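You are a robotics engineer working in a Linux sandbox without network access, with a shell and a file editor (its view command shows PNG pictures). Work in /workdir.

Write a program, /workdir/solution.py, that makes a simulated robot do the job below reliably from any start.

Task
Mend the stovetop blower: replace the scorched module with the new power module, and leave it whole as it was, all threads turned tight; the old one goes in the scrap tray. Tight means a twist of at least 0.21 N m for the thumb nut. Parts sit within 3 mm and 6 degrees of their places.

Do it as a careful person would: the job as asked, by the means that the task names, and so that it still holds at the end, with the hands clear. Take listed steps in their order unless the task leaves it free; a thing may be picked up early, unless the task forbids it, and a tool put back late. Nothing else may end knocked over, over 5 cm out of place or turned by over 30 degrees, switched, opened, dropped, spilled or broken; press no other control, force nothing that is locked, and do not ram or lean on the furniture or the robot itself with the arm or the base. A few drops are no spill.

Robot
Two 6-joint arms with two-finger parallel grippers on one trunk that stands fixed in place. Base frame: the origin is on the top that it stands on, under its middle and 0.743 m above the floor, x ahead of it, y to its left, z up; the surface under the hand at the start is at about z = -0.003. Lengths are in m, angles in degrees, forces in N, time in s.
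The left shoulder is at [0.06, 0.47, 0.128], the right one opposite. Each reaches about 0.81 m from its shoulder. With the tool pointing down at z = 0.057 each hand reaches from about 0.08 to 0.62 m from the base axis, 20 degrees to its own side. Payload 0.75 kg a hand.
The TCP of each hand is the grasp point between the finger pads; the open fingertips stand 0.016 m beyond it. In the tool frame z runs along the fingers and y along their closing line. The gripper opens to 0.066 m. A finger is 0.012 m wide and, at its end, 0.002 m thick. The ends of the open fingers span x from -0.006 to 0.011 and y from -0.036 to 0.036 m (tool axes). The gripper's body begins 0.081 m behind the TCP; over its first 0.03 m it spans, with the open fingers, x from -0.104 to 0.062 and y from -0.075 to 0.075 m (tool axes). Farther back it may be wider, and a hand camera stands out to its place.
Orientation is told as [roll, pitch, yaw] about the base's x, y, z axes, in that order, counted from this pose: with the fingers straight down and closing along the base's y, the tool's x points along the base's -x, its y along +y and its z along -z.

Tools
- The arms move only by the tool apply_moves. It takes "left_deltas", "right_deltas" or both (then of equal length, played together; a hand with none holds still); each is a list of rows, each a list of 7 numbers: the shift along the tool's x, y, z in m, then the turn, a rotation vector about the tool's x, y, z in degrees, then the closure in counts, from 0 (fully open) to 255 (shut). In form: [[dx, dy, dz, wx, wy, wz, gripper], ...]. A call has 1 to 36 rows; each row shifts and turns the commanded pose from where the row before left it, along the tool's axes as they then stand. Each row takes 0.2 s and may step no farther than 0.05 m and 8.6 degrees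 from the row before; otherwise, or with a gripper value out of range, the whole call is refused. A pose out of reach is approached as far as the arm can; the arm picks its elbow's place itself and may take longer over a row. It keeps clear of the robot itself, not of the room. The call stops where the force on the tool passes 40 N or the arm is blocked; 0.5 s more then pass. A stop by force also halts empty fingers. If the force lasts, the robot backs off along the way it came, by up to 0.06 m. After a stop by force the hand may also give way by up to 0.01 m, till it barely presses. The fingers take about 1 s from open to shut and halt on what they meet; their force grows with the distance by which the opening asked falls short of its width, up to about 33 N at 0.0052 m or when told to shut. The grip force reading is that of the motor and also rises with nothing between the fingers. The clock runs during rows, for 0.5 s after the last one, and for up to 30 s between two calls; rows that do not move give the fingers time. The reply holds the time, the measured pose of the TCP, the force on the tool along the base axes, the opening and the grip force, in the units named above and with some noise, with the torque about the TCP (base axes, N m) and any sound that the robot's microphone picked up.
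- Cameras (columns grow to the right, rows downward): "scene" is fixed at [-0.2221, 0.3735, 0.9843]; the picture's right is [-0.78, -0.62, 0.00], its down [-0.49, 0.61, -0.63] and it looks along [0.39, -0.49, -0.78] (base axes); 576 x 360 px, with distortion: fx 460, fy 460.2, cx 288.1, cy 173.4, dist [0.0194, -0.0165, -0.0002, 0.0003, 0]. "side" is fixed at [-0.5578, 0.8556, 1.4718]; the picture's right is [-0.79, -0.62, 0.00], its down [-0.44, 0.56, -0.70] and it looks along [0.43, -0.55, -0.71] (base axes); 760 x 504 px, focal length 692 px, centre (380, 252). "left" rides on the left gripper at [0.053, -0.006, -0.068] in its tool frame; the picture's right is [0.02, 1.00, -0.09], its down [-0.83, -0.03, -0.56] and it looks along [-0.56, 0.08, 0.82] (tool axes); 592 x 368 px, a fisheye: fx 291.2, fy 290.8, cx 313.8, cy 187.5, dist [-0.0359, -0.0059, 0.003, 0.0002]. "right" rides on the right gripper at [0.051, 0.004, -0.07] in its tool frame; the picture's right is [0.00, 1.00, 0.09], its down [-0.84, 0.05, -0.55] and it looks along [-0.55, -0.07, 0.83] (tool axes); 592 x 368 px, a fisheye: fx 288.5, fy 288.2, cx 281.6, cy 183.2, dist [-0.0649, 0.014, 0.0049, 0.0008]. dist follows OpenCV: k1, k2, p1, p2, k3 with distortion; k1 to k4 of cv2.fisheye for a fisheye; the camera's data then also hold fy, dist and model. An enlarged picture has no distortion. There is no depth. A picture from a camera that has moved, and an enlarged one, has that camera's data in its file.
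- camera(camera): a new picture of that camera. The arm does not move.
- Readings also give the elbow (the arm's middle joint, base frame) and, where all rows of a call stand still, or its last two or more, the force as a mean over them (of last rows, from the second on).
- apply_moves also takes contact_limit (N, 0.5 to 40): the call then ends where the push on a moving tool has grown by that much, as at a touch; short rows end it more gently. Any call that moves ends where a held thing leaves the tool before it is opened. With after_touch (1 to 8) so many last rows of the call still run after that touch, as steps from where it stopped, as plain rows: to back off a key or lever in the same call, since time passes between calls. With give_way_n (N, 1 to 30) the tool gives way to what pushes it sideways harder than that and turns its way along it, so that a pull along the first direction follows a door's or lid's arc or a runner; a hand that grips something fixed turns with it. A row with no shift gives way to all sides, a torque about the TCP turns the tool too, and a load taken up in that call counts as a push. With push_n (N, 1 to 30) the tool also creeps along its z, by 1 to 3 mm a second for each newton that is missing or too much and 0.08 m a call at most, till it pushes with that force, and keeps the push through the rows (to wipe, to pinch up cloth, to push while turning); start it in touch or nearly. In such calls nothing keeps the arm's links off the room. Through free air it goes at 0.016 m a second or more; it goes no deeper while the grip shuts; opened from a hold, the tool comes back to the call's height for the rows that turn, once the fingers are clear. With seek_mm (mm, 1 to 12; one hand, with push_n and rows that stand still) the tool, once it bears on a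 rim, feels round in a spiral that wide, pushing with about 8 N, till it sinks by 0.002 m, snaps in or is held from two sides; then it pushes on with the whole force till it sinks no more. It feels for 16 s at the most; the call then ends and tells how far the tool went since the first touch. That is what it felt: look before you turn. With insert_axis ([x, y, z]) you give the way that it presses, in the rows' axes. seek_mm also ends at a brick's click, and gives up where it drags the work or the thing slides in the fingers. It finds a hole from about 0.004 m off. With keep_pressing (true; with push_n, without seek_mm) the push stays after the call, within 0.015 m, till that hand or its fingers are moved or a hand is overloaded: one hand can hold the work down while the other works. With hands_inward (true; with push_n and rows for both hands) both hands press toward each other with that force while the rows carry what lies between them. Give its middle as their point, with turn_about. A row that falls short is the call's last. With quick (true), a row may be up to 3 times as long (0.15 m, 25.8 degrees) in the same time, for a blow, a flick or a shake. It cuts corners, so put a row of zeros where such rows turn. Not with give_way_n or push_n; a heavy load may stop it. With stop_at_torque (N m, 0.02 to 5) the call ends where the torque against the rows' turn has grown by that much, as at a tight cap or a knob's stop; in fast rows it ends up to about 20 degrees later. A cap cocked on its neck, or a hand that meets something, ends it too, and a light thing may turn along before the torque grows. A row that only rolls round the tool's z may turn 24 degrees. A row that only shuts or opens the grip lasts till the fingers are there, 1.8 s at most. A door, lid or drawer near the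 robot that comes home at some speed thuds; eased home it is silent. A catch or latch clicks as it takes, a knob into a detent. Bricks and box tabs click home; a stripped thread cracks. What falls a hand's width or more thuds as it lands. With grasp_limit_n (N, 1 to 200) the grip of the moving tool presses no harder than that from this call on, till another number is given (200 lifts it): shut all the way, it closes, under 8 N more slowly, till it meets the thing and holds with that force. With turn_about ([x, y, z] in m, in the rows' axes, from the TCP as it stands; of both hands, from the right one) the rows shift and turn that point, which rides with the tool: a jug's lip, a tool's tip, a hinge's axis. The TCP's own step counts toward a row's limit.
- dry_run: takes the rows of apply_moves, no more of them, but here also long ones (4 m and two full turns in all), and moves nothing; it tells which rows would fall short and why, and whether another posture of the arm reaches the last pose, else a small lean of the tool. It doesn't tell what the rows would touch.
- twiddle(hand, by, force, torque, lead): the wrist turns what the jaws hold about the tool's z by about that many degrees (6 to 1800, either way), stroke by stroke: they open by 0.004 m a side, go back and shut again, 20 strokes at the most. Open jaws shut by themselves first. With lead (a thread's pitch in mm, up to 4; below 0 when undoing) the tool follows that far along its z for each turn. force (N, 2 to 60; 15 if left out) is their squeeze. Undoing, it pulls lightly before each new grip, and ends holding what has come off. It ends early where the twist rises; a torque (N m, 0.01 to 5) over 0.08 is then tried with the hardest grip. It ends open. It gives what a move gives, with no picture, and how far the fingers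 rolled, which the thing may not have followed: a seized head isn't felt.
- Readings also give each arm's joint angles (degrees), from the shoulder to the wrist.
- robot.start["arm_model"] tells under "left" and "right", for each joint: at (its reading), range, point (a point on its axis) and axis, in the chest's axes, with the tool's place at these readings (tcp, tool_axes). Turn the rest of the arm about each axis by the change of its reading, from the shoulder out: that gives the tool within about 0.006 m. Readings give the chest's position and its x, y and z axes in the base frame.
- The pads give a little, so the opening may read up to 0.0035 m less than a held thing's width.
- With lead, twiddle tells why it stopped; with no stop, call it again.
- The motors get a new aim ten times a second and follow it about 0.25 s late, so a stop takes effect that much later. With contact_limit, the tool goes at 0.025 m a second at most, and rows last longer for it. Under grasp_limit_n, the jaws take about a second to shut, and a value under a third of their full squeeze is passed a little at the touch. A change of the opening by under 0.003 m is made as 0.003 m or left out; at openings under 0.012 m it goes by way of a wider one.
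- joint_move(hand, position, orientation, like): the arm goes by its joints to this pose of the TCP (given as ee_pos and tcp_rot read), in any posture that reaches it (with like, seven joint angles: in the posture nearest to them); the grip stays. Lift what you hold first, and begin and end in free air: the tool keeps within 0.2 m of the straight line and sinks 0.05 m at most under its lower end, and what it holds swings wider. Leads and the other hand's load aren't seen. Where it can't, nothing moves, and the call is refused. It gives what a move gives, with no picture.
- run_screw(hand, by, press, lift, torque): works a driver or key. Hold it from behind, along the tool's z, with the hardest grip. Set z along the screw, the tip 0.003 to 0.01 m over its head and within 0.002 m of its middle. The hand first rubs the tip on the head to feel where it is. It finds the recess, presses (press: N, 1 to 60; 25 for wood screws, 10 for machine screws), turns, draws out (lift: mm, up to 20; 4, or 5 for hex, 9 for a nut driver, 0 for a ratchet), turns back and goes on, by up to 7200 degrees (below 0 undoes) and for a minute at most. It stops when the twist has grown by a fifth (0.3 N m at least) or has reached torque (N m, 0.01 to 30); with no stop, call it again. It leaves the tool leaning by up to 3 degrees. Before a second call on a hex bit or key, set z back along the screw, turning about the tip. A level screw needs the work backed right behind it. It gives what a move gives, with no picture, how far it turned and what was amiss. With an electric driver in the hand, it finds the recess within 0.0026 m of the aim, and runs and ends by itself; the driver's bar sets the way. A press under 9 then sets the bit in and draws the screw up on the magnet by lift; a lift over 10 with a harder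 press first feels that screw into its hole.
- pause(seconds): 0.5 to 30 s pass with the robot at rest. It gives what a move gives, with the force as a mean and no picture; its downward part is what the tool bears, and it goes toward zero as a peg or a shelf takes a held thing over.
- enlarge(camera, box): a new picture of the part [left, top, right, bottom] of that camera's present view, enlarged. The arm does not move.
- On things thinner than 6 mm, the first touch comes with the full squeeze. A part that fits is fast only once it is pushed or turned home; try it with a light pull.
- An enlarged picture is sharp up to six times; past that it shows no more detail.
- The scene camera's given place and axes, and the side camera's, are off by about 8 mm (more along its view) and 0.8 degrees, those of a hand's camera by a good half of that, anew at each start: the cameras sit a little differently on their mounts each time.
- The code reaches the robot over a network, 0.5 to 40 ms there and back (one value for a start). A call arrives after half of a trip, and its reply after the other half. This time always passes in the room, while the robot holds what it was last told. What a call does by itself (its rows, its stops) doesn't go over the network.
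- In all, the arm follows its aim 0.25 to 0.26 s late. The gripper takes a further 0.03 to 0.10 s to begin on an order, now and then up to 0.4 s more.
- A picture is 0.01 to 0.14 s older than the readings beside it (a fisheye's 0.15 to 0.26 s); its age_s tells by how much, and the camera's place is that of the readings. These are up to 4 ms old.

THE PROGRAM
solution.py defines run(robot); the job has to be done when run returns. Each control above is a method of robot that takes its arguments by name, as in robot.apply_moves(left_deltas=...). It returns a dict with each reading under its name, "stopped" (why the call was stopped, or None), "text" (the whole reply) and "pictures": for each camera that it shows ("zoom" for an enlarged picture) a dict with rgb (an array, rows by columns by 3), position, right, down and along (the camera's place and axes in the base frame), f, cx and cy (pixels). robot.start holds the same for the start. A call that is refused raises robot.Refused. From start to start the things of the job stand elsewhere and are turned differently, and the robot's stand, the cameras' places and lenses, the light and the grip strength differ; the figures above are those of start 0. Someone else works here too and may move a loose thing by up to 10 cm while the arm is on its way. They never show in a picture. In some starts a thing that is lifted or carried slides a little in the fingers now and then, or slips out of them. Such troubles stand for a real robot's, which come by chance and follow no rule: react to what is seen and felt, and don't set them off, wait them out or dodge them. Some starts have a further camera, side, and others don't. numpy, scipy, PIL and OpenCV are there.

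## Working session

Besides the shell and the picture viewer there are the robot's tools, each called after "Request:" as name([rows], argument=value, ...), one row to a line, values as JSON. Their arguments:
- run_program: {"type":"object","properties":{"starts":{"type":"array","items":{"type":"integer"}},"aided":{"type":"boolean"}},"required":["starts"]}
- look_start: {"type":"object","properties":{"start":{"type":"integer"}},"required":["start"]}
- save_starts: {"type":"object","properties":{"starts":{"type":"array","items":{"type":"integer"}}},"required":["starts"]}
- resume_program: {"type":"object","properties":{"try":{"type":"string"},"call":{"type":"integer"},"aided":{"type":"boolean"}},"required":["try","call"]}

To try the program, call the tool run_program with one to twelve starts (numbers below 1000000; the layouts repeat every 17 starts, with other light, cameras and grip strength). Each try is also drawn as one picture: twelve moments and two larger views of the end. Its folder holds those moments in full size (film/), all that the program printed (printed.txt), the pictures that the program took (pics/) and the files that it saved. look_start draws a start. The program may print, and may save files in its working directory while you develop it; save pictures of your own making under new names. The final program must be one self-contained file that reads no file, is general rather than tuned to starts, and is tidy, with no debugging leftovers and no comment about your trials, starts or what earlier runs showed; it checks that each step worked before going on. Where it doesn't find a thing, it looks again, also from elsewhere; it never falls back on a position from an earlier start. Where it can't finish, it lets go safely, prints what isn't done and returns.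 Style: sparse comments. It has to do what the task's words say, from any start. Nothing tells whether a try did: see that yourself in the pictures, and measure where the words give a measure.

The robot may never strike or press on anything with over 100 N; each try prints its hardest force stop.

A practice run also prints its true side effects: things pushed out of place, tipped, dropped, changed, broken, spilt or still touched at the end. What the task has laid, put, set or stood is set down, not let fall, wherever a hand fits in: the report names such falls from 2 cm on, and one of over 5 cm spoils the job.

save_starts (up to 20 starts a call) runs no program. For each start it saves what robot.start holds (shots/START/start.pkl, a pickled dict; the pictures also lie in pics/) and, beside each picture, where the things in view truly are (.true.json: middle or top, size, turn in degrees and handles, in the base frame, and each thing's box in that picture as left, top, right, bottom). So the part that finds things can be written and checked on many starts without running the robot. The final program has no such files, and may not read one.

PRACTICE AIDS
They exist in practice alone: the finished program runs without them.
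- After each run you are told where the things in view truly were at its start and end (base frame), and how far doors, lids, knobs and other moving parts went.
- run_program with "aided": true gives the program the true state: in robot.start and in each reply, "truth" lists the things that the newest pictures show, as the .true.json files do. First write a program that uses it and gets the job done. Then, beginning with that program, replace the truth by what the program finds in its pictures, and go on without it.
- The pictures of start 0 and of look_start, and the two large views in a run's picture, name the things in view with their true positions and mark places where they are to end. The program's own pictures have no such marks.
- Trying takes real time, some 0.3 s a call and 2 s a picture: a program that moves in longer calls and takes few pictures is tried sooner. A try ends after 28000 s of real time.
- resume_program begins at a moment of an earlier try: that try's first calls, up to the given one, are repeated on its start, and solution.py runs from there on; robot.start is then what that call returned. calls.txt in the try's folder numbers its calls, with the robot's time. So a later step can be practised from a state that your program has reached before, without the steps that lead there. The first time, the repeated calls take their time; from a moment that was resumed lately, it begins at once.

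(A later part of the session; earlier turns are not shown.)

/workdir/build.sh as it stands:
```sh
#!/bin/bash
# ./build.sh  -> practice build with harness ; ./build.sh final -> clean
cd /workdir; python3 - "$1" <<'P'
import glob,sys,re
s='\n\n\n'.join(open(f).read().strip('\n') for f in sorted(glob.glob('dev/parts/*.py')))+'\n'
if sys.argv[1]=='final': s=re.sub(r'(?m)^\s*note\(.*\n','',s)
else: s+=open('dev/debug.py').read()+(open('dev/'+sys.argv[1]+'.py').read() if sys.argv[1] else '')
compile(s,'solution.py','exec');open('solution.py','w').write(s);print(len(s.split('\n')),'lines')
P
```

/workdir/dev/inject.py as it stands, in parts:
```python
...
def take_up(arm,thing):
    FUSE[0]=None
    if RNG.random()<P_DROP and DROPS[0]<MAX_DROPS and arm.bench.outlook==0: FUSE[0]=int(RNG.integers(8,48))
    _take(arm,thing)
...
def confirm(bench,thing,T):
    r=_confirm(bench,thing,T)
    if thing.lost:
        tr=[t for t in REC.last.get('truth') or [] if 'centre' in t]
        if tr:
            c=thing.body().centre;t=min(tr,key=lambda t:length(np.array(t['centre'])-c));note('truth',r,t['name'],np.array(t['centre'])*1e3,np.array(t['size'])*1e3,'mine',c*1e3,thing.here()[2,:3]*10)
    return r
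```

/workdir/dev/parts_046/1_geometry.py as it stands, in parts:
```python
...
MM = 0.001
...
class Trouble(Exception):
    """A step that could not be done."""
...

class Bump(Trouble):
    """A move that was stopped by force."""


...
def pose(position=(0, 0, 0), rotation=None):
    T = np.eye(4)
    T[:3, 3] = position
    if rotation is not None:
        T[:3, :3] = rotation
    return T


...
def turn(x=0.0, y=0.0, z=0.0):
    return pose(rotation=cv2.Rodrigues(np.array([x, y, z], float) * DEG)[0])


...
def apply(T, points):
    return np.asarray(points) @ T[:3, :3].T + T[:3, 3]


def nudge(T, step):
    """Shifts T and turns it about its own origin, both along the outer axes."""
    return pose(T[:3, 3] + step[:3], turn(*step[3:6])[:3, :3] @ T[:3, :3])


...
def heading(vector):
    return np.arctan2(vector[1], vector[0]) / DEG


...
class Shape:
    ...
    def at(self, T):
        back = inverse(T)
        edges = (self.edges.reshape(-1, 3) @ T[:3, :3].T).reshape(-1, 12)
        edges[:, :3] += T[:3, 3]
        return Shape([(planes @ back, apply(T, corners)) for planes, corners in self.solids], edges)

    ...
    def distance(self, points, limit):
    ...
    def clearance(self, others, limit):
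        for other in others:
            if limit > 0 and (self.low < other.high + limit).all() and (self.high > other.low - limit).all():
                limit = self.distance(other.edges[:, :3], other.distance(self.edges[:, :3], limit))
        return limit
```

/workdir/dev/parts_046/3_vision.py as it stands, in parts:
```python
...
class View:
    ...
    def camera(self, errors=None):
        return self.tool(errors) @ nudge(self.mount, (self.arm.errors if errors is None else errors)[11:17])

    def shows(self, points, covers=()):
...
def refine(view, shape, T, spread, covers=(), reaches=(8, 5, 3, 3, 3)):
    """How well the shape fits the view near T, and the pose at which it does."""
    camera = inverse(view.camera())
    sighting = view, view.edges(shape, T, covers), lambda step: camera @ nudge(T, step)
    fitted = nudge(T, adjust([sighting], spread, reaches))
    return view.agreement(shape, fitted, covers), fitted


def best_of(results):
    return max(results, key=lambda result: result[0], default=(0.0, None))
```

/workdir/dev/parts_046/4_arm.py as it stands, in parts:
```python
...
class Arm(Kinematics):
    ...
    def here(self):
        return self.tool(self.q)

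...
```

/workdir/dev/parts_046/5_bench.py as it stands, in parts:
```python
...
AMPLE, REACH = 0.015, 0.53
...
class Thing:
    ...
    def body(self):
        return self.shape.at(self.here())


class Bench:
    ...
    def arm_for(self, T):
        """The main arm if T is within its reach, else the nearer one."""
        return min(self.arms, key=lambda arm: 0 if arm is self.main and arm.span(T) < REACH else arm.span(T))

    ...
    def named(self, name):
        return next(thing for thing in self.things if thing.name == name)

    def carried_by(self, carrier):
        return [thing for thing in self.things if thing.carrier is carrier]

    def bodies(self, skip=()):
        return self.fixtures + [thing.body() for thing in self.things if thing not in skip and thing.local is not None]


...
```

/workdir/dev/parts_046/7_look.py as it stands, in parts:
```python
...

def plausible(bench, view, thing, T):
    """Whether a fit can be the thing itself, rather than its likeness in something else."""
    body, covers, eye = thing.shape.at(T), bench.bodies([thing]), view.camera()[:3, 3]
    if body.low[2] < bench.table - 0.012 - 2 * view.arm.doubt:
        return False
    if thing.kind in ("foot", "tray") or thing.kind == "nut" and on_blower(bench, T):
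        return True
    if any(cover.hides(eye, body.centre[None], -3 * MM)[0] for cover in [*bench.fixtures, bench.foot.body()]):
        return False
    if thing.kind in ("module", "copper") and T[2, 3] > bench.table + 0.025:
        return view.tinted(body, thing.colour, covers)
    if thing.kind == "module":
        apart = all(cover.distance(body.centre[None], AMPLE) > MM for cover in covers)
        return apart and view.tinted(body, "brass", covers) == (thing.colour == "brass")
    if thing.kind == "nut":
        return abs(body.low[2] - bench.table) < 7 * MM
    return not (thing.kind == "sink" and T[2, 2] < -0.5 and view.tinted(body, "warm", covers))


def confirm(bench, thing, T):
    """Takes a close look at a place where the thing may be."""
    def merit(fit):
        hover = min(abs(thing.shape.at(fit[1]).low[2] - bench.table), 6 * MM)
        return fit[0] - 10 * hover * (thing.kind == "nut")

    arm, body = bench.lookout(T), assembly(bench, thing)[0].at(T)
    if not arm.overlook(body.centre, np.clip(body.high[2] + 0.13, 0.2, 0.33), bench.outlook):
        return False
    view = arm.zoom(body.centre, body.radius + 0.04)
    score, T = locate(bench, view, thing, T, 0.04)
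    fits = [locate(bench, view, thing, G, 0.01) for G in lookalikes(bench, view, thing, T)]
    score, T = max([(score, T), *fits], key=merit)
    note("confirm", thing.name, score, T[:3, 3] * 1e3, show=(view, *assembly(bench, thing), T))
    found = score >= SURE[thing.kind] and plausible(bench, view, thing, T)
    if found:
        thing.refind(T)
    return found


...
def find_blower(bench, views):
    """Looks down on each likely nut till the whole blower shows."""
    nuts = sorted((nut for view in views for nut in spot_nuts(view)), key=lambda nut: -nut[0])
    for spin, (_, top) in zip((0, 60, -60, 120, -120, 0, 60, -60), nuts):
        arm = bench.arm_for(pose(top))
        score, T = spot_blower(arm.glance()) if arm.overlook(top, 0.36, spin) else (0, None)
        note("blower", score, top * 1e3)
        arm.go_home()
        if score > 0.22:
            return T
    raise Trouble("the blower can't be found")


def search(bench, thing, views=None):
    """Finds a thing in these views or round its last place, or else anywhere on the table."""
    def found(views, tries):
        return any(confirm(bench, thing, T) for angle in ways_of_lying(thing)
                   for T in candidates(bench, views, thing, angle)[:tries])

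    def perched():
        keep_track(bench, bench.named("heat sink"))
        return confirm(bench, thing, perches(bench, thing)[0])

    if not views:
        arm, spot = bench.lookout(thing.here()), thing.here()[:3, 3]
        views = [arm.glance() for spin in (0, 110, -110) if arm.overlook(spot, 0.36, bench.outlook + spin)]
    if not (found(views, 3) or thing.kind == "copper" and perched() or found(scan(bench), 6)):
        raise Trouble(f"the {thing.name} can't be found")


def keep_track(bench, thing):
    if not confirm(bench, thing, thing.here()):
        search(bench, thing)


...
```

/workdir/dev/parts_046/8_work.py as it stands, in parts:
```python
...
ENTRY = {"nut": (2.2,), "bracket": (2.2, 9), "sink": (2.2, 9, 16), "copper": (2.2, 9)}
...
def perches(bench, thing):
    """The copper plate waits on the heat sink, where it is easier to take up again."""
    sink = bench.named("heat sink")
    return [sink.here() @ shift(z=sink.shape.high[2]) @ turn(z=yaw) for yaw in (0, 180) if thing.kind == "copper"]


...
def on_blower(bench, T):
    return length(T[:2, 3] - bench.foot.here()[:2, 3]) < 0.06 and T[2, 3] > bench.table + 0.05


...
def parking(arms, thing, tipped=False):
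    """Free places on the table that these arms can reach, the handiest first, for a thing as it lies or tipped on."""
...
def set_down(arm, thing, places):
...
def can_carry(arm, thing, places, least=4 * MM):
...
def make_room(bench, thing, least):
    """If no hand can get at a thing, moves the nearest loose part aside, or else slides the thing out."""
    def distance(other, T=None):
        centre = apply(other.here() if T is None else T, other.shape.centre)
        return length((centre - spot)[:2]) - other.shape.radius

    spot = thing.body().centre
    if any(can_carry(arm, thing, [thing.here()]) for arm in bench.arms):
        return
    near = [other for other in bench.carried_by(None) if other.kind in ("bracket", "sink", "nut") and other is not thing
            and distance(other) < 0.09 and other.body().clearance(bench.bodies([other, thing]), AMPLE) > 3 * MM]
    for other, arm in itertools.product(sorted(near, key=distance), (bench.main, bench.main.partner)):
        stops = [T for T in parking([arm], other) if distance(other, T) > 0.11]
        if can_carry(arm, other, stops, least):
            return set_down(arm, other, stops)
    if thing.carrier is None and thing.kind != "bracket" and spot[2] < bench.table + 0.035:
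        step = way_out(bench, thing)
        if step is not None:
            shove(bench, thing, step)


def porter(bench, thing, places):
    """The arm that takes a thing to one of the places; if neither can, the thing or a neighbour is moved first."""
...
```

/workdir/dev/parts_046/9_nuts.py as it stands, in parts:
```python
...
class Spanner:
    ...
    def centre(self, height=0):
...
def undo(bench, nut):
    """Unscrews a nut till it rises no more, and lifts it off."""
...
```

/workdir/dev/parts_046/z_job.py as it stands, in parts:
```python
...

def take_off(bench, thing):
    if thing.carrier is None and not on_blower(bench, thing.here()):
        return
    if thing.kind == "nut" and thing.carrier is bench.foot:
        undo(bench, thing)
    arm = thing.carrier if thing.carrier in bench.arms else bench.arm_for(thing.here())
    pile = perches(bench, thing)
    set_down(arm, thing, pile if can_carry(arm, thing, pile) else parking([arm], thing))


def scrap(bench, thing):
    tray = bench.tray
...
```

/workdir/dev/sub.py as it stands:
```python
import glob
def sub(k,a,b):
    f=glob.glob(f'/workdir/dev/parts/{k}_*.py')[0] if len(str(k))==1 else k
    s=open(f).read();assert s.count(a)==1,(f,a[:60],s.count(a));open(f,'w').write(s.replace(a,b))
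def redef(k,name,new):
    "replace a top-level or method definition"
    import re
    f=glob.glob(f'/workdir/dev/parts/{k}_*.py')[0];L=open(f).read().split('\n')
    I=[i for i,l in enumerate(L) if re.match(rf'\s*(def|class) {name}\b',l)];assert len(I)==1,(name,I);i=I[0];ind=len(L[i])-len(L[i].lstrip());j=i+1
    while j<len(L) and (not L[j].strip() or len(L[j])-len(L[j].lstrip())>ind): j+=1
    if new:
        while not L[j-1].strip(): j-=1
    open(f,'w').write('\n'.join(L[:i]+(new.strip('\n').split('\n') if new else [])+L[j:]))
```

View /workdir/runs/046_start164/film.png

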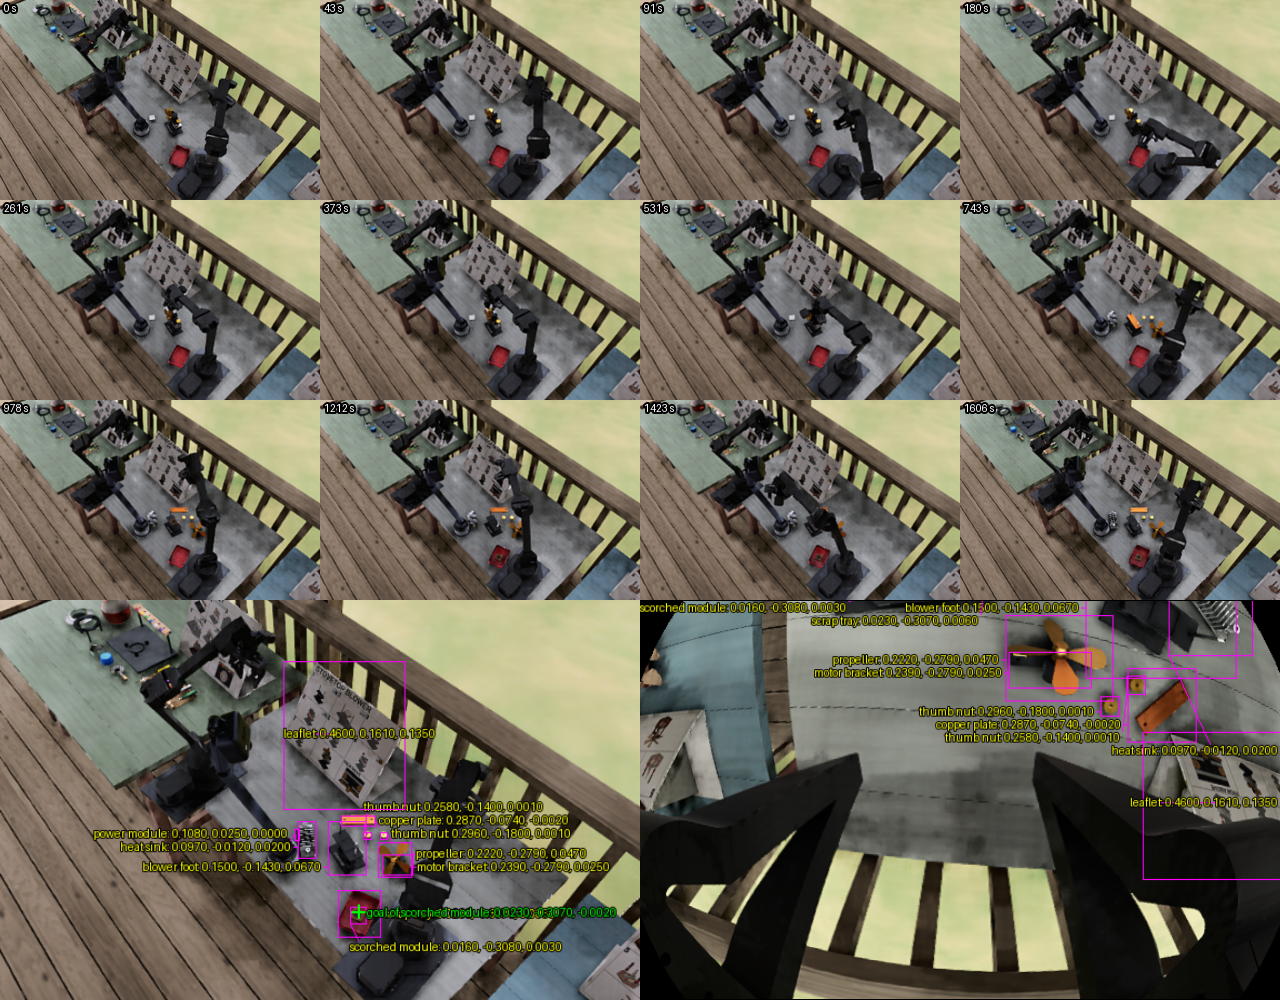

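```bash
cd /workdir; ./pm_ 046_start164 6 270 301,314,316,318,320,322,325,411,415,435,449,451,487,495,497,555,558,563
```

```text
(no output)
```

View /workdir/pics/m.png

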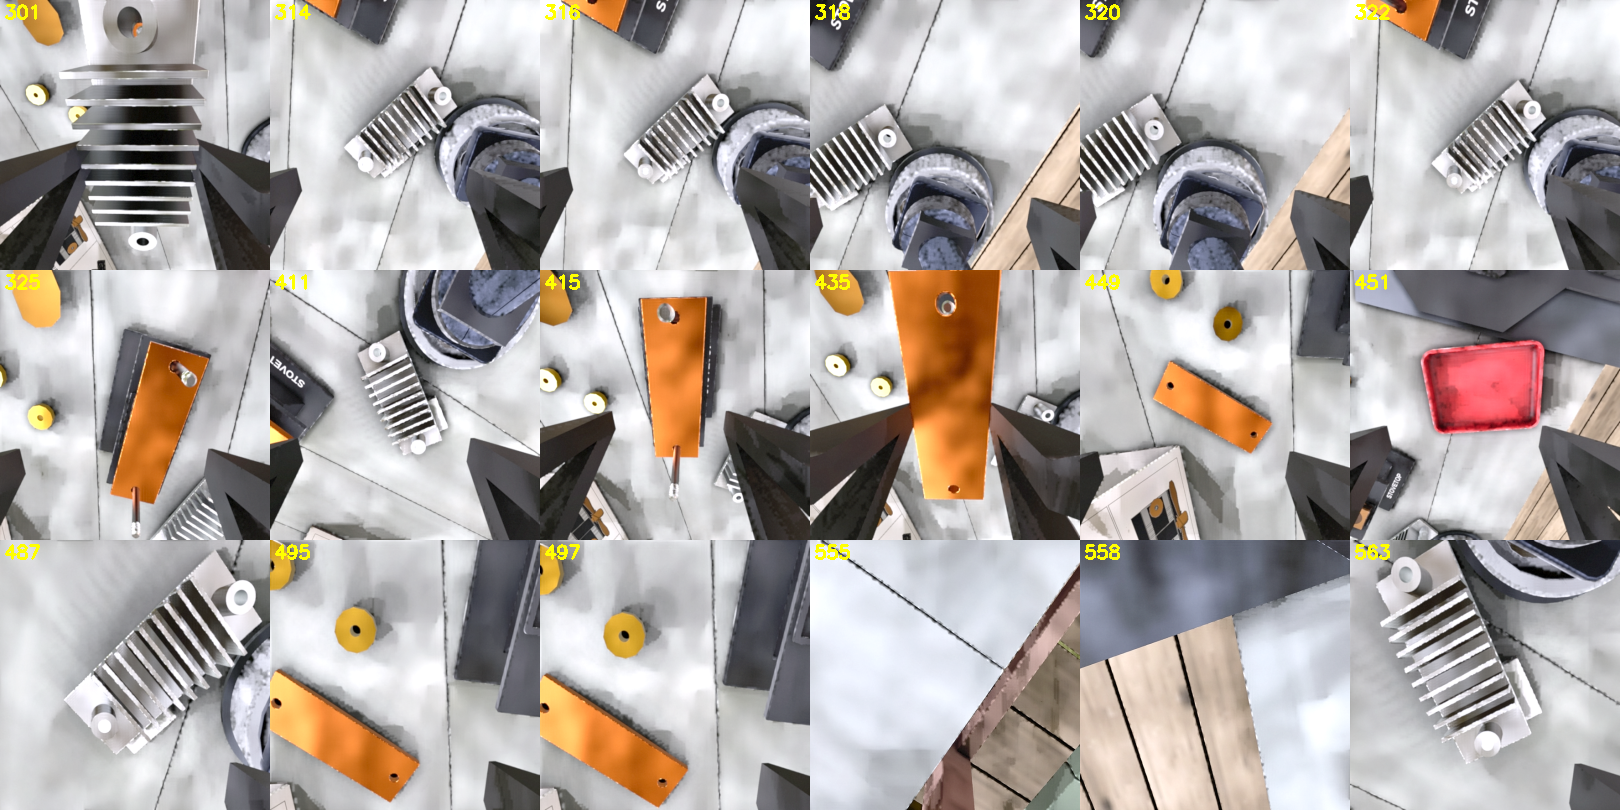

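```bash
cd /workdir; ls runs/046_start165/pics | grep png | tr '\n' ' ' | sed 's/.png//g;s/_zoom//g' | cut -c400-1100; mkdir -p hard/164; cp runs/046_start164/pics/{314,316,322,411,487,563}_* hard/164/
```

```text
80 184 192 195 209 213 216 220 229 240 247 248 250 251 253 255 263 266 275 279 285 289 300 302 309 312 333 336 344 346_right 348_right 350_right 352 354 356 358 362 368 370 378 380 383 392 395 396 398 417 420 422 428 432 439 443 448 450_right 452_right 454_right 456 459 468 470 473 475 494 496 504 509 516 519 521 523 530 532 534 536 555 557 559 561 578 580 596 598 600 607 610 623 626 627 643 645 652 655 662 664 665 684 690 693 702 705 715 717 723 725_right 727_right 729_right 731 733 739 742 743 758 763 766 778 781 784 793 796 804 809 825 834 844 860 865 881 900 912 917 931 940 949 958 963 985 
```

```bash
cd /workdir; ./pm_ 046_start165 6 250 309,333,336,344,352,354,356,428,432,439,443,448,456,459,468,470,473,475; rm -rf runs/046*/pics
```

```text
(no output)
```

View /workdir/pics/m.png

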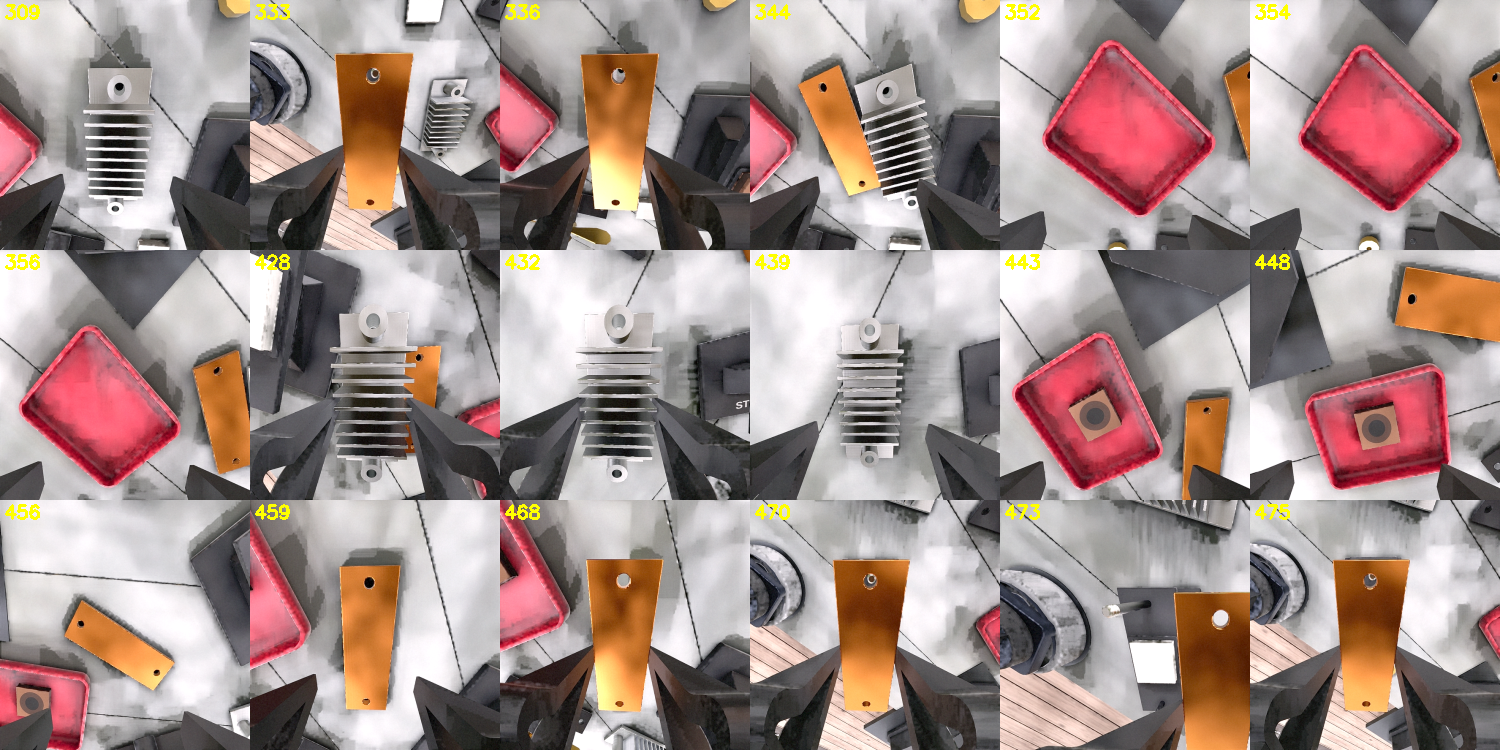

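```bash
cd /workdir/dev; python3 - <<'E'
from sub import *
sub(7,'''    score, T = max([(score, T), *fits], key=merit)
''','''    score, T = max([(score, T), *fits], key=merit)
    if thing.kind in ("sink", "copper", "module") and not on_blower(bench, T):
        score, T = best_of([(score, T), propped(bench, view, thing, T)])
''')
sub(7,'''def plausible(''','''def propped(bench, view, thing, T):
    """The best fit, with a handicap, of a part that rests aslant with one side on something."""
    fits = []
    for tilt in ((7, 0), (-7, 0), (0, 6), (0, -6)):
        G = nudge(T, np.r_[0, 0, 0, apply(turn(z=heading(T[:2, 0])), [*tilt, 0])])
        ray = view.camera()[:3, 3] - G[:3, 3]
        G = pose(ray * (thing.shape.at(T).low - thing.shape.at(G).low)[2] / ray[2]) @ G
        for _ in range(2):
            score, G = refine(view, thing.shape, G, [0.005] * 3 + [8] * 3, bench.bodies([thing]), (14, 9, 6, 4, 3))
        fits.append((score - 0.07, G))
    return best_of(fits)


def plausible(''')
sub(7,'''        keep_track(bench, bench.named("heat sink"))
        return confirm(bench, thing, perches(bench, thing)[0])

''','''        with contextlib.suppress(NotFound):
            keep_track(bench, bench.named("heat sink"))
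        return confirm(bench, thing, perches(bench, thing)[0])

    if thing.kind == "copper" and thing.here()[2, 3] > bench.table + 0.025 and perched():
        return
''')
sub(7,'''raise Trouble(f"the {thing.name} can't be found")''','''raise NotFound(f"the {thing.name} can't be found")''')
sub(7,'''raise Trouble("the blower can't be found")''','''raise NotFound("the blower can't be found")''')
sub(1,'''class Bump(''','''class NotFound(Trouble):
    """A thing that no picture shows."""


class Bump(''')
sub(8,'''    spot = thing.body().centre
    if any(can_carry''','''    def uncovered(other):
        above = [part.body() for part in loose if part.body().centre[2] > other.body().centre[2]]
        return other.body().clearance(above, AMPLE) > 3 * MM

    spot = thing.body().centre
    if any(can_carry''')
sub(8,'''    near = [other for other in bench.carried_by(None) if other.kind in ("bracket", "sink", "nut") and other is not thing
            and distance(other) < 0.09 and other.body().clearance(bench.bodies([other, thing]), AMPLE) > 3 * MM]
''','''    loose = [other for other in bench.carried_by(None) if other.kind in ENTRY and other is not thing]
    near = [other for other in loose if distance(other) < 0.09 and uncovered(other)]
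''')
redef('z','take_off','''def take_off(bench, thing):
    if thing.kind == "nut" and thing.carrier is bench.foot:
        undo(bench, thing)
    arm = thing.carrier if thing.carrier in bench.arms else bench.arm_for(thing.here())
    if thing.carrier or on_blower(bench, thing.here()):
        pile = perches(bench, thing)
        set_down(arm, thing, pile if can_carry(arm, thing, pile) else parking([arm], thing))
    elif thing.body().clearance([bench.tray.body(), bench.named("power module").body()], AMPLE) < 3 * MM:
        places = parking([arm], thing)
        set_down(porter(bench, thing, places), thing, places)
''')
E
sed -i 's/if RNG.random()<P_DROP and/if int(os.getcwd().split("start")[-1])>=500 and RNG.random()<P_DROP and/' inject.py
cd ..; ./build.sh inject
```

```text
2216 lines
```

Request:
run_program(starts=[164,165,514,515,516,517,518,519,520,521,522,523], aided=true)

```text
start 164: the program ran to its end; ended at 1861 s after 883 calls; force stops 0; side effects: none; picture: runs/047_start164/film.png
truly, at the start (base frame, m): blower foot middle [0.154, -0.141, 0.067], turned -108.0 degrees; power module middle [0.111, 0.012, 0.0], turned 51.0 degrees; copper plate middle [0.154, -0.141, 0.081], turned -108.0 degrees; heat sink middle [0.154, -0.141, 0.102], turned -108.0 degrees; motor bracket middle [0.143, -0.138, 0.138], turned -108.0 degrees; propeller middle [0.117, -0.129, 0.143], turned -108.0 degrees; thumb nut middle [0.169, -0.097, 0.136], turned 8.0 degrees; thumb nut middle [0.14, -0.185, 0.134], turned -108.0 degrees; scorched module middle [0.154, -0.141, 0.072], turned -108.0 degrees; scrap top [0.023, -0.307, -0.002], turned -163.0 degrees; scrap tray middle [0.023, -0.307, 0.006], turned -163.0 degrees; leaflet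 middle [0.46, 0.161, 0.135], turned -97.0 degrees
truly, at the end (base frame, m): blower foot middle [0.154, -0.143, 0.067], turned -126.0 degrees; power module middle [0.154, -0.143, 0.072], turned 53.0 degrees; copper plate middle [0.154, -0.143, 0.081], turned -126.0 degrees; heat sink middle [0.154, -0.143, 0.103], turned -126.0 degrees; motor bracket middle [0.144, -0.136, 0.138], turned -127.0 degrees; propeller middle [0.122, -0.12, 0.143], turned -127.0 degrees; thumb nut middle [0.181, -0.105, 0.135], turned 87.0 degrees; thumb nut middle [0.126, -0.18, 0.134], turned 146.0 degrees; scorched module middle [0.018, -0.31, 0.003], turned -73.0 degrees; scrap top [0.023, -0.307, -0.002], turned -163.0 degrees; leaflet middle [0.46, 0.161, 0.135], turned -97.0 degrees; scrap tray middle [0.023, -0.307, 0.006], turned -163.0 degrees
Mishap: the fingers missed the power module
Mishap: stopped in row 6 (right hand): the held thing left the tool; the commanded pose is now the measured one
The blower is mended, and the scorched module is in the scrap tray.
883 calls 2017 s

start 165: the program ran to its end; ended at 1743 s after 866 calls; force stops 0; side effects: none; picture: runs/047_start165/film.png
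truly, at the start (base frame, m): blower foot middle [0.092, -0.126, 0.072], turned -137.0 degrees; power module middle [0.207, -0.093, 0.004], turned -137.0 degrees; copper plate middle [0.092, -0.126, 0.087], turned -137.0 degrees; heat sink middle [0.092, -0.126, 0.108], turned -137.0 degrees; motor bracket middle [0.084, -0.117, 0.144], turned -137.0 degrees; propeller middle [0.064, -0.097, 0.15], turned -137.0 degrees; thumb nut middle [0.126, -0.094, 0.141], turned -137.0 degrees; thumb nut middle [0.058, -0.159, 0.141], turned 100.0 degrees; scorched module middle [0.092, -0.126, 0.077], turned -137.0 degrees; scrap top [0.237, -0.335, 0.003], turned -92.0 degrees; leaflet middle [0.39, 0.294, 0.133], turned -91.0 degrees; scrap tray middle [0.237, -0.335, 0.011], turned -92.0 degrees
truly, at the end (base frame, m): blower foot middle [0.098, -0.125, 0.072], turned -145.0 degrees; power module middle [0.098, -0.125, 0.077], turned 35.0 degrees; copper plate middle [0.099, -0.124, 0.087], turned -145.0 degrees; heat sink middle [0.099, -0.125, 0.108], turned -145.0 degrees; motor bracket middle [0.092, -0.114, 0.144], turned -145.0 degrees; propeller middle [0.076, -0.092, 0.15], turned -145.0 degrees; thumb nut middle [0.137, -0.098, 0.141], turned 82.0 degrees; thumb nut middle [0.06, -0.152, 0.141], turned 111.0 degrees; scorched module middle [0.23, -0.338, 0.008], turned 178.0 degrees; scrap top [0.237, -0.335, 0.003], turned -92.0 degrees; leaflet middle [0.39, 0.294, 0.133], turned -91.0 degrees; scrap tray middle [0.237, -0.335, 0.011], turned -92.0 degrees
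The blower is mended, and the scorched module is in the scrap tray.
866 calls 1907 s

start 514: the program ran to its end; ended at 2600 s after 1257 calls; force stops 0; side effects: none; picture: runs/047_start514/film.png
truly, at the start (base frame, m): blower foot middle [0.185, -0.064, 0.073], turned -92.0 degrees; power module middle [-0.004, -0.181, -0.002], turned -175.0 degrees; copper plate middle [0.185, -0.064, 0.089], turned -92.0 degrees; heat sink middle [0.185, -0.064, 0.113], turned -92.0 degrees; motor bracket middle [0.172, -0.064, 0.153], turned -92.0 degrees; propeller middle [0.141, -0.063, 0.159], turned -92.0 degrees; thumb nut middle [0.187, -0.012, 0.15], turned -33.0 degrees; thumb nut middle [0.183, -0.116, 0.151], turned 156.0 degrees; scorched module middle [0.185, -0.064, 0.079], turned -92.0 degrees; scrap top [0.191, -0.242, -0.004], turned -104.0 degrees; leaflet middle [0.386, 0.395, 0.132], turned -106.0 degrees; scrap tray middle [0.191, -0.242, 0.004], turned -104.0 degrees
truly, at the end (base frame, m): blower foot middle [0.181, -0.061, 0.073], turned -91.0 degrees; power module middle [0.181, -0.061, 0.079], turned 88.0 degrees; copper plate middle [0.18, -0.061, 0.089], turned -92.0 degrees; heat sink middle [0.181, -0.061, 0.113], turned -92.0 degrees; motor bracket middle [0.168, -0.06, 0.153], turned -92.0 degrees; propeller middle [0.137, -0.06, 0.159], turned -92.0 degrees; thumb nut middle [0.18, -0.113, 0.149], turned -154.0 degrees; thumb nut middle [0.182, -0.009, 0.149], turned -116.0 degrees; scorched module middle [0.193, -0.245, 0.002], turned 165.0 degrees; scrap top [0.193, -0.243, -0.004], turned -105.0 degrees; leaflet middle [0.386, 0.395, 0.132], turned -106.0 degrees; scrap tray middle [0.193, -0.243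, 0.004], turned -105.0 degrees
Mishap: stopped in row 9 (right hand): the held thing left the tool; the commanded pose is now the measured one
inject 338 heat sink [269. -67. 169.]
Mishap: injected
inject 448 copper plate [ 443. -298.   60.]
Mishap: injected
inject 736 second nut [ 185. -116.  231.]
Mishap: injected
Mishap: the hand can't get at the first nut
Mishap: stopped in row 10 (left hand): the held thing left the tool; the commanded pose is now the measured one
The blower is mended, and the scorched module is in the scrap tray.
1257 calls 2634 s

start 515: the program ran to its end; ended at 2240 s after 1013 calls; force stops 0; side effects: none; picture: runs/047_start515/film.png
truly, at the start (base frame, m): blower foot middle [0.2, 0.204, 0.074], turned -121.0 degrees; power module middle [0.098, -0.159, -0.001], turned -124.0 degrees; copper plate middle [0.2, 0.204, 0.09], turned -121.0 degrees; heat sink middle [0.2, 0.204, 0.114], turned -121.0 degrees; motor bracket middle [0.188, 0.211, 0.153], turned -121.0 degrees; propeller middle [0.162, 0.227, 0.159], turned -121.0 degrees; thumb nut middle [0.226, 0.249, 0.151], turned -158.0 degrees; thumb nut middle [0.173, 0.16, 0.151], turned -180.0 degrees; scorched module middle [0.2, 0.204, 0.08], turned -121.0 degrees; scrap top [0.155, -0.021, -0.003], turned -62.0 degrees; leaflet middle [0.447, 0.245, 0.127], turned -97.0 degrees
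truly, at the end (base frame, m): blower foot middle [0.207, 0.205, 0.074], turned -129.0 degrees; power module middle [0.207, 0.205, 0.08], turned 51.0 degrees; copper plate middle [0.207, 0.205, 0.09], turned -129.0 degrees; heat sink middle [0.207, 0.205, 0.114], turned -129.0 degrees; motor bracket middle [0.196, 0.213, 0.153], turned -128.0 degrees; propeller middle [0.172, 0.232, 0.159], turned -128.0 degrees; thumb nut middle [0.239, 0.245, 0.149], turned -10.0 degrees; thumb nut middle [0.175, 0.165, 0.149], turned 63.0 degrees; scorched module middle [0.153, -0.017, 0.003], turned 33.0 degrees; scrap top [0.155, -0.021, -0.003], turned -62.0 degrees; leaflet middle [0.453, 0.245, 0.127], turned -97.0 degrees
inject 198 second nut [186. 152. 182.]
Mishap: injected
inject 273 copper plate [238. 250. 187.]
Mishap: injected
inject 422 heat sink [279. 361.  32.]
Mishap: injected
The blower is mended, and the scorched module is in the scrap tray.
1013 calls 2202 s

start 516: the program ran to its end; ended at 2401 s after 1170 calls; force stops 0; side effects: none; picture: runs/047_start516/film.png
truly, at the start (base frame, m): blower foot middle [0.285, 0.029, 0.07], turned -86.0 degrees; power module middle [0.08, 0.072, 0.0], turned 7.0 degrees; copper plate middle [0.285, 0.029, 0.086], turned -86.0 degrees; heat sink middle [0.285, 0.029, 0.108], turned -86.0 degrees; motor bracket middle [0.273, 0.028, 0.146], turned -86.0 degrees; propeller middle [0.244, 0.026, 0.151], turned -86.0 degrees; thumb nut middle [0.282, 0.078, 0.142], turned -86.0 degrees; thumb nut middle [0.289, -0.02, 0.143], turned -161.0 degrees; scorched module middle [0.285, 0.029, 0.076], turned -86.0 degrees; scrap top [0.147, -0.274, -0.002], turned -79.0 degrees; leaflet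 middle [0.462, 0.165, 0.121], turned -95.0 degrees; scrap tray middle [0.147, -0.274, 0.006], turned -79.0 degrees
truly, at the end (base frame, m): blower foot middle [0.266, 0.033, 0.07], turned -114.0 degrees; power module middle [0.266, 0.033, 0.076], turned 66.0 degrees; copper plate middle [0.266, 0.032, 0.086], turned -114.0 degrees; heat sink middle [0.266, 0.033, 0.108], turned -114.0 degrees; motor bracket middle [0.255, 0.038, 0.146], turned -114.0 degrees; propeller middle [0.229, 0.05, 0.151], turned -114.0 degrees; thumb nut middle [0.286, 0.077, 0.142], turned -80.0 degrees; thumb nut middle [0.246, -0.012, 0.142], turned -114.0 degrees; scorched module middle [0.144, -0.277, 0.004], turned -168.0 degrees; scrap top [0.147, -0.274, -0.002], turned -79.0 degrees; scrap tray middle [0.147, -0.274, 0.006], turned -79.0 degrees; leaflet middle [0.489, 0.162, 0.121], turned -99.0 degrees
Mishap: stopped in row 23 (left hand): the held thing left the tool; the commanded pose is now the measured one
Mishap: the copper plate sticks on its way down
Mishap: the copper plate sticks on its way down
Mishap: the blower has moved
inject 576 second nut [ 200. -100.   35.]
Mishap: injected
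Mishap: the blower has turned
The blower is mended, and the scorched module is in the scrap tray.
1170 calls 2579 s

start 517: the program ran to its end; ended at 4507 s after 2255 calls; force stops 0; side effects: none; picture: runs/047_start517/film.png
truly, at the start (base frame, m): blower foot middle [0.199, 0.185, 0.067], turned -107.0 degrees; power module middle [0.172, -0.008, -0.003], turned -82.0 degrees; copper plate middle [0.199, 0.185, 0.082], turned -107.0 degrees; heat sink middle [0.199, 0.185, 0.105], turned -107.0 degrees; motor bracket middle [0.187, 0.188, 0.142], turned -107.0 degrees; propeller middle [0.159, 0.197, 0.148], turned -107.0 degrees; thumb nut middle [0.213, 0.231, 0.14], turned 102.0 degrees; thumb nut middle [0.185, 0.138, 0.138], turned -107.0 degrees; scorched module middle [0.199, 0.185, 0.073], turned -107.0 degrees; scrap top [0.223, -0.11, -0.005], turned 130.0 degrees; leaflet middle [0.398, 0.236, 0.123], turned -94.0 degrees
truly, at the end (base frame, m): blower foot middle [0.211, 0.183, 0.067], turned -121.0 degrees; power module middle [0.211, 0.183, 0.073], turned 149.0 degrees; copper plate middle [0.211, 0.182, 0.082], turned -121.0 degrees; heat sink middle [0.211, 0.183, 0.105], turned -121.0 degrees; motor bracket middle [0.201, 0.19, 0.142], turned -121.0 degrees; propeller middle [0.176, 0.205, 0.148], turned -121.0 degrees; thumb nut middle [0.236, 0.224, 0.138], turned 169.0 degrees; thumb nut middle [0.186, 0.141, 0.138], turned -81.0 degrees; scorched module middle [0.182, -0.123, 0.001], turned 130.0 degrees; scrap top [0.18, -0.125, -0.005], turned 131.0 degrees; leaflet middle [0.398, 0.236, 0.123], turned -94.0 degrees
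inject 253 second nut [239.  40.  64.]
Mishap: injected
inject 325 copper plate [259. 339. 180.]
Mishap: injected
inject 592 second nut [206. 105. 185.]
Mishap: injected
Mishap: the second nut can't be found
Mishap: the second nut can't be found
Mishap: the second nut can't be found
Mishap: the second nut can't be found
The blower is mended, and the scorched module is in the scrap tray.
2255 calls 4398 s

start 518: the program ran to its end; ended at 2163 s after 1147 calls; force stops 0; side effects: sf burnt was dropped, not set down; picture: runs/047_start518/film.png
truly, at the start (base frame, m): blower foot middle [0.132, 0.002, 0.068], turned -72.0 degrees; power module middle [0.04, -0.147, -0.004], turned -155.0 degrees; copper plate middle [0.132, 0.002, 0.084], turned -72.0 degrees; heat sink middle [0.132, 0.002, 0.107], turned -72.0 degrees; motor bracket middle [0.12, -0.002, 0.145], turned -72.0 degrees; propeller middle [0.092, -0.012, 0.15], turned -72.0 degrees; thumb nut middle [0.117, 0.049, 0.141], turned 54.0 degrees; thumb nut middle [0.148, -0.046, 0.142], turned 105.0 degrees; scorched module middle [0.132, 0.002, 0.074], turned -72.0 degrees; scrap top [0.22, -0.119, -0.006], turned 24.0 degrees; scrap tray middle [0.22, -0.119, 0.002], turned 24.0 degrees; leaflet middle [0.363, 0.297, 0.133], turned -78.0 degrees
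truly, at the end (base frame, m): blower foot middle [0.112, -0.007, 0.068], turned -61.0 degrees; power module middle [0.112, -0.007, 0.074], turned 119.0 degrees; copper plate middle [0.112, -0.007, 0.084], turned -61.0 degrees; heat sink middle [0.112, -0.006, 0.107], turned -61.0 degrees; motor bracket middle [0.101, -0.012, 0.145], turned -61.0 degrees; propeller middle [0.075, -0.026, 0.15], turned -61.0 degrees; thumb nut middle [0.088, 0.037, 0.141], turned -121.0 degrees; thumb nut middle [0.136, -0.05, 0.141], turned 156.0 degrees; scorched module middle [0.208, -0.139, 0.0], turned -73.0 degrees; scrap top [0.22, -0.119, -0.006], turned 24.0 degrees; leaflet middle [0.363, 0.297, 0.133], turned -78.0 degrees
Mishap: stopped in row 8 (right hand): the held thing left the tool; the commanded pose is now the measured one
Mishap: stopped in row 6 (right hand): the held thing left the tool; the commanded pose is now the measured one
inject 398 scorched module [ 227. -121.   74.]
Mishap: injected
The blower is mended, and the scorched module is in the scrap tray.
1147 calls 2330 s

start 519: the program ran to its end; ended at 2393 s after 828 calls; force stops 0; side effects: sf motor on the floor; sf burnt was dropped, not set down; picture: runs/047_start519/film.png
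truly, at the start (base frame, m): blower foot middle [0.136, -0.013, 0.077], turned -100.0 degrees; power module middle [0.043, -0.113, 0.002], turned -159.0 degrees; copper plate middle [0.136, -0.013, 0.093], turned -100.0 degrees; heat sink middle [0.136, -0.013, 0.117], turned -100.0 degrees; motor bracket middle [0.123, -0.01, 0.157], turned -100.0 degrees; propeller middle [0.093, -0.005, 0.163], turned -100.0 degrees; thumb nut middle [0.146, 0.038, 0.155], turned -116.0 degrees; thumb nut middle [0.127, -0.064, 0.153], turned -100.0 degrees; scorched module middle [0.136, -0.013, 0.083], turned -100.0 degrees; scrap top [0.222, -0.257, 0.0], turned -89.0 degrees; leaflet middle [0.326, 0.369, 0.12], turned -76.0 degrees; scrap tray middle [0.222, -0.257, 0.008], turned -89.0 degrees
truly, at the end (base frame, m): blower foot middle [0.132, -0.016, 0.077], turned -97.0 degrees; power module middle [0.032, -0.073, 0.002], turned 124.0 degrees; copper plate middle [0.277, -0.122, 0.039], turned -16.0 degrees; heat sink middle [0.28, -0.121, 0.016], turned 164.0 degrees; motor bracket middle [-0.526, -0.68, -0.714], turned 53.0 degrees; propeller middle [-0.53, -0.676, -0.683], turned 53.0 degrees; thumb nut middle [0.338, -0.263, 0.004], turned -171.0 degrees; thumb nut middle [0.38, -0.223, 0.004], turned -96.0 degrees; scorched module middle [0.082, 0.005, 0.009], turned -132.0 degrees; scrap top [0.222, -0.257, 0.0], turned -89.0 degrees; leaflet middle [0.326, 0.369, 0.12], turned -76.0 degrees; scrap tray middle [0.222, -0.257, 0.008], turned -89.0 degrees
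inject 295 motor bracket [  48. -233.  218.]
Mishap: injected
Mishap: the motor bracket can't be found
Mishap: the motor bracket can't be found
Mishap: the motor bracket can't be found
inject 657 scorched module [130. -16. 177.]
Mishap: injected
Mishap: the hand can't get at the scorched module
Mishap: the hand can't get at the scorched module
Mishap: the hand can't get at the scorched module
Mishap: the hand can't get at the scorched module
Mishap: the scorched module can't be found
Mishap: the hand can't get at the scorched module
Not done: scrap the scorched module; put the power module on; put the copper plate on; put the heat sink on; put the motor bracket on; put the second nut on; put the first nut on; tighten the nuts; clear the left hand; clear the right hand.
828 calls 2552 s

start 520: the program ran to its end; ended at 1970 s after 854 calls; force stops 0; side effects: none; picture: runs/047_start520/film.png
truly, at the start (base frame, m): blower foot middle [0.131, 0.097, 0.071], turned -32.0 degrees; power module middle [0.106, -0.274, 0.004], turned 159.0 degrees; copper plate middle [0.131, 0.097, 0.085], turned -32.0 degrees; heat sink middle [0.131, 0.097, 0.107], turned -32.0 degrees; motor bracket middle [0.125, 0.087, 0.142], turned -32.0 degrees; propeller middle [0.11, 0.063, 0.147], turned -32.0 degrees; thumb nut middle [0.092, 0.122, 0.14], turned 25.0 degrees; thumb nut middle [0.17, 0.072, 0.14], turned -42.0 degrees; scorched module middle [0.131, 0.097, 0.076], turned -32.0 degrees; scrap top [0.254, -0.13, 0.002], turned 128.0 degrees; leaflet middle [0.421, 0.205, 0.123], turned -103.0 degrees
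truly, at the end (base frame, m): blower foot middle [0.192, 0.119, 0.071], turned -125.0 degrees; power module middle [0.192, 0.119, 0.076], turned 145.0 degrees; copper plate middle [0.192, 0.12, 0.086], turned -125.0 degrees; heat sink middle [0.192, 0.119, 0.107], turned -125.0 degrees; motor bracket middle [0.181, 0.125, 0.143], turned -125.0 degrees; propeller middle [0.159, 0.141, 0.148], turned -125.0 degrees; thumb nut middle [0.218, 0.157, 0.14], turned 159.0 degrees; thumb nut middle [0.165, 0.081, 0.138], turned -45.0 degrees; scorched module middle [0.25, -0.134, 0.008], turned -142.0 degrees; scrap top [0.254, -0.13, 0.002], turned 128.0 degrees; leaflet middle [0.421, 0.205, 0.123], turned -103.0 degrees; scrap tray middle [0.254, -0.13, 0.01], turned 128.0 degrees
inject 243 heat sink [135.  97. 163.]
Mishap: injected
inject 297 copper plate [155. 111. 184.]
Mishap: injected
inject 357 scorched module [119. -17. 113.]
Mishap: injected
Mishap: the blower has moved
Mishap: the blower has moved
Mishap: the blower has moved
Mishap: the blower has moved
Mishap: the blower has moved
Mishap: the blower has moved
Mishap: the blower has moved
Mishap: the blower has moved
Not done: put the first nut on; tighten the nuts; clear the left hand; clear the right hand.
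854 calls 2049 s

start 521: the program ran to its end; ended at 2126 s after 1055 calls; force stops 0; side effects: none; picture: runs/047_start521/film.png
truly, at the start (base frame, m): blower foot middle [0.154, -0.141, 0.067], turned -108.0 degrees; power module middle [0.111, 0.012, 0.0], turned 51.0 degrees; copper plate middle [0.154, -0.141, 0.081], turned -108.0 degrees; heat sink middle [0.154, -0.141, 0.102], turned -108.0 degrees; motor bracket middle [0.143, -0.137, 0.138], turned -108.0 degrees; propeller middle [0.117, -0.129, 0.143], turned -108.0 degrees; thumb nut middle [0.169, -0.097, 0.136], turned 8.0 degrees; thumb nut middle [0.14, -0.185, 0.134], turned -108.0 degrees; scorched module middle [0.154, -0.141, 0.072], turned -108.0 degrees; scrap top [0.023, -0.307, -0.002], turned -163.0 degrees; leaflet middle [0.46, 0.161, 0.135], turned -97.0 degrees; scrap tray middle [0.023, -0.307, 0.006], turned -163.0 degrees
truly, at the end (base frame, m): blower foot middle [0.162, -0.142, 0.067], turned -126.0 degrees; power module middle [0.162, -0.143, 0.072], turned 54.0 degrees; heat sink middle [0.163, -0.143, 0.102], turned -126.0 degrees; motor bracket middle [0.152, -0.135, 0.138], turned -125.0 degrees; propeller middle [0.13, -0.119, 0.143], turned -125.0 degrees; thumb nut middle [0.189, -0.105, 0.134], turned 50.0 degrees; thumb nut middle [0.135, -0.18, 0.134], turned -150.0 degrees; scorched module middle [0.024, -0.313, 0.003], turned -73.0 degrees; scrap top [0.023, -0.307, -0.002], turned -163.0 degrees; leaflet middle [0.46, 0.161, 0.135], turned -97.0 degrees; scrap tray middle [0.023, -0.307, 0.006], turned -163.0 degrees
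inject 211 second nut [ 320. -202.    4.]
Mishap: injected
inject 281 copper plate [  19. -140.   70.]
Mishap: injected
Mishap: the heat sink doesn't go onto the studs
The blower is mended, and the scorched module is in the scrap tray.
1055 calls 2299 s

start 522: the program ran to its end; ended at 1628 s after 790 calls; force stops 0; side effects: none; picture: runs/047_start522/film.png
truly, at the start (base frame, m): blower foot middle [0.092, -0.126, 0.072], turned -137.0 degrees; power module middle [0.207, -0.093, 0.004], turned -137.0 degrees; copper plate middle [0.092, -0.126, 0.087], turned -137.0 degrees; heat sink middle [0.092, -0.126, 0.108], turned -137.0 degrees; motor bracket middle [0.084, -0.117, 0.144], turned -137.0 degrees; propeller middle [0.064, -0.097, 0.15], turned -137.0 degrees; thumb nut middle [0.126, -0.094, 0.141], turned -137.0 degrees; thumb nut middle [0.058, -0.159, 0.141], turned 100.0 degrees; scorched module middle [0.092, -0.126, 0.077], turned -137.0 degrees; scrap top [0.237, -0.335, 0.003], turned -92.0 degrees; leaflet middle [0.39, 0.294, 0.133], turned -91.0 degrees; scrap tray middle [0.237, -0.335, 0.011], turned -92.0 degrees
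truly, at the end (base frame, m): blower foot middle [0.091, -0.127, 0.072], turned -136.0 degrees; power module middle [0.207, -0.093, 0.004], turned -137.0 degrees; copper plate middle [0.091, -0.127, 0.087], turned -136.0 degrees; heat sink middle [0.091, -0.127, 0.108], turned -136.0 degrees; motor bracket middle [0.082, -0.118, 0.144], turned -137.0 degrees; propeller middle [0.063, -0.098, 0.15], turned -137.0 degrees; thumb nut middle [0.053, -0.137, 0.144], turned 170.0 degrees; thumb nut middle [0.057, -0.16, 0.141], turned 101.0 degrees; scorched module middle [0.091, -0.127, 0.077], turned -136.0 degrees; scrap top [0.237, -0.335, 0.003], turned -92.0 degrees; leaflet middle [0.39, 0.294, 0.133], turned -91.0 degrees; scrap tray middle [0.237, -0.335, 0.011], turned -92.0 degrees
inject 165 first nut [  58. -147.  238.]
Mishap: injected
Mishap: the first nut can't be found
Mishap: the first nut can't be found
Mishap: the first nut can't be found
Mishap: the first nut can't be found
Mishap: the first nut can't be found
Mishap: the first nut can't be found
Not done: take the first nut off; take the second nut off; take the motor bracket off; take the heat sink off; take the copper plate off; scrap the scorched module; put the power module on; put the copper plate on; put the heat sink on; put the motor bracket on; put the second nut on; put the first nut on; tighten the nuts; clear the left hand; clear the right hand.
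790 calls 1557 s

start 523: the program ran to its end; ended at 3333 s after 1141 calls; force stops 0; side effects: sf motor on the floor; sf prop on the floor; picture: runs/047_start523/film.png
truly, at the start (base frame, m): blower foot middle [0.171, 0.098, 0.075], turned -125.0 degrees; power module middle [0.202, -0.031, 0.0], turned -21.0 degrees; copper plate middle [0.171, 0.098, 0.091], turned -125.0 degrees; heat sink middle [0.17, 0.098, 0.115], turned -125.0 degrees; motor bracket middle [0.159, 0.106, 0.155], turned -125.0 degrees; propeller middle [0.134, 0.123, 0.161], turned -125.0 degrees; thumb nut middle [0.2, 0.14, 0.152], turned 164.0 degrees; thumb nut middle [0.141, 0.055, 0.152], turned -6.0 degrees; scorched module middle [0.171, 0.098, 0.081], turned -125.0 degrees; scrap top [0.204, -0.233, -0.002], turned -91.0 degrees; leaflet middle [0.339, 0.446, 0.12], turned -83.0 degrees; scrap tray middle [0.204, -0.233, 0.006], turned -91.0 degrees
truly, at the end (base frame, m): blower foot middle [0.17, 0.096, 0.075], turned -122.0 degrees; power module middle [0.17, 0.095, 0.081], turned 148.0 degrees; copper plate middle [0.169, 0.097, 0.091], turned -122.0 degrees; heat sink middle [0.169, 0.097, 0.115], turned -122.0 degrees; motor bracket middle [-1.771, 0.238, -0.704], turned 100.0 degrees; propeller middle [-1.759, 0.233, -0.732], turned 100.0 degrees; thumb nut middle [0.302, 0.141, 0.002], turned -11.0 degrees; thumb nut middle [0.262, 0.04, 0.002], turned 170.0 degrees; scorched module middle [0.199, -0.244, 0.004], turned -178.0 degrees; scrap top [0.204, -0.233, -0.002], turned -91.0 degrees; leaflet middle [0.339, 0.446, 0.12], turned -83.0 degrees; scrap tray middle [0.204, -0.233, 0.006], turned -91.0 degrees
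inject 257 second nut [137.  51. 189.]
Mishap: injected
inject 307 motor bracket [ 16. 158. 222.]
Mishap: injected
Mishap: the motor bracket can't be found
inject 567 scorched module [ 204. -235.   38.]
Mishap: injected
Mishap: the hand can't get at the motor bracket
Mishap: the motor bracket can't be found
Mishap: the hand can't get at the motor bracket
Mishap: the motor bracket can't be found
Mishap: the hand can't get at the motor bracket
Mishap: the hand can't get at the motor bracket
Mishap: the motor bracket can't be found
Not done: put the motor bracket on; put the second nut on; put the first nut on; tighten the nuts; clear the left hand; clear the right hand.
1141 calls 3548 s
```

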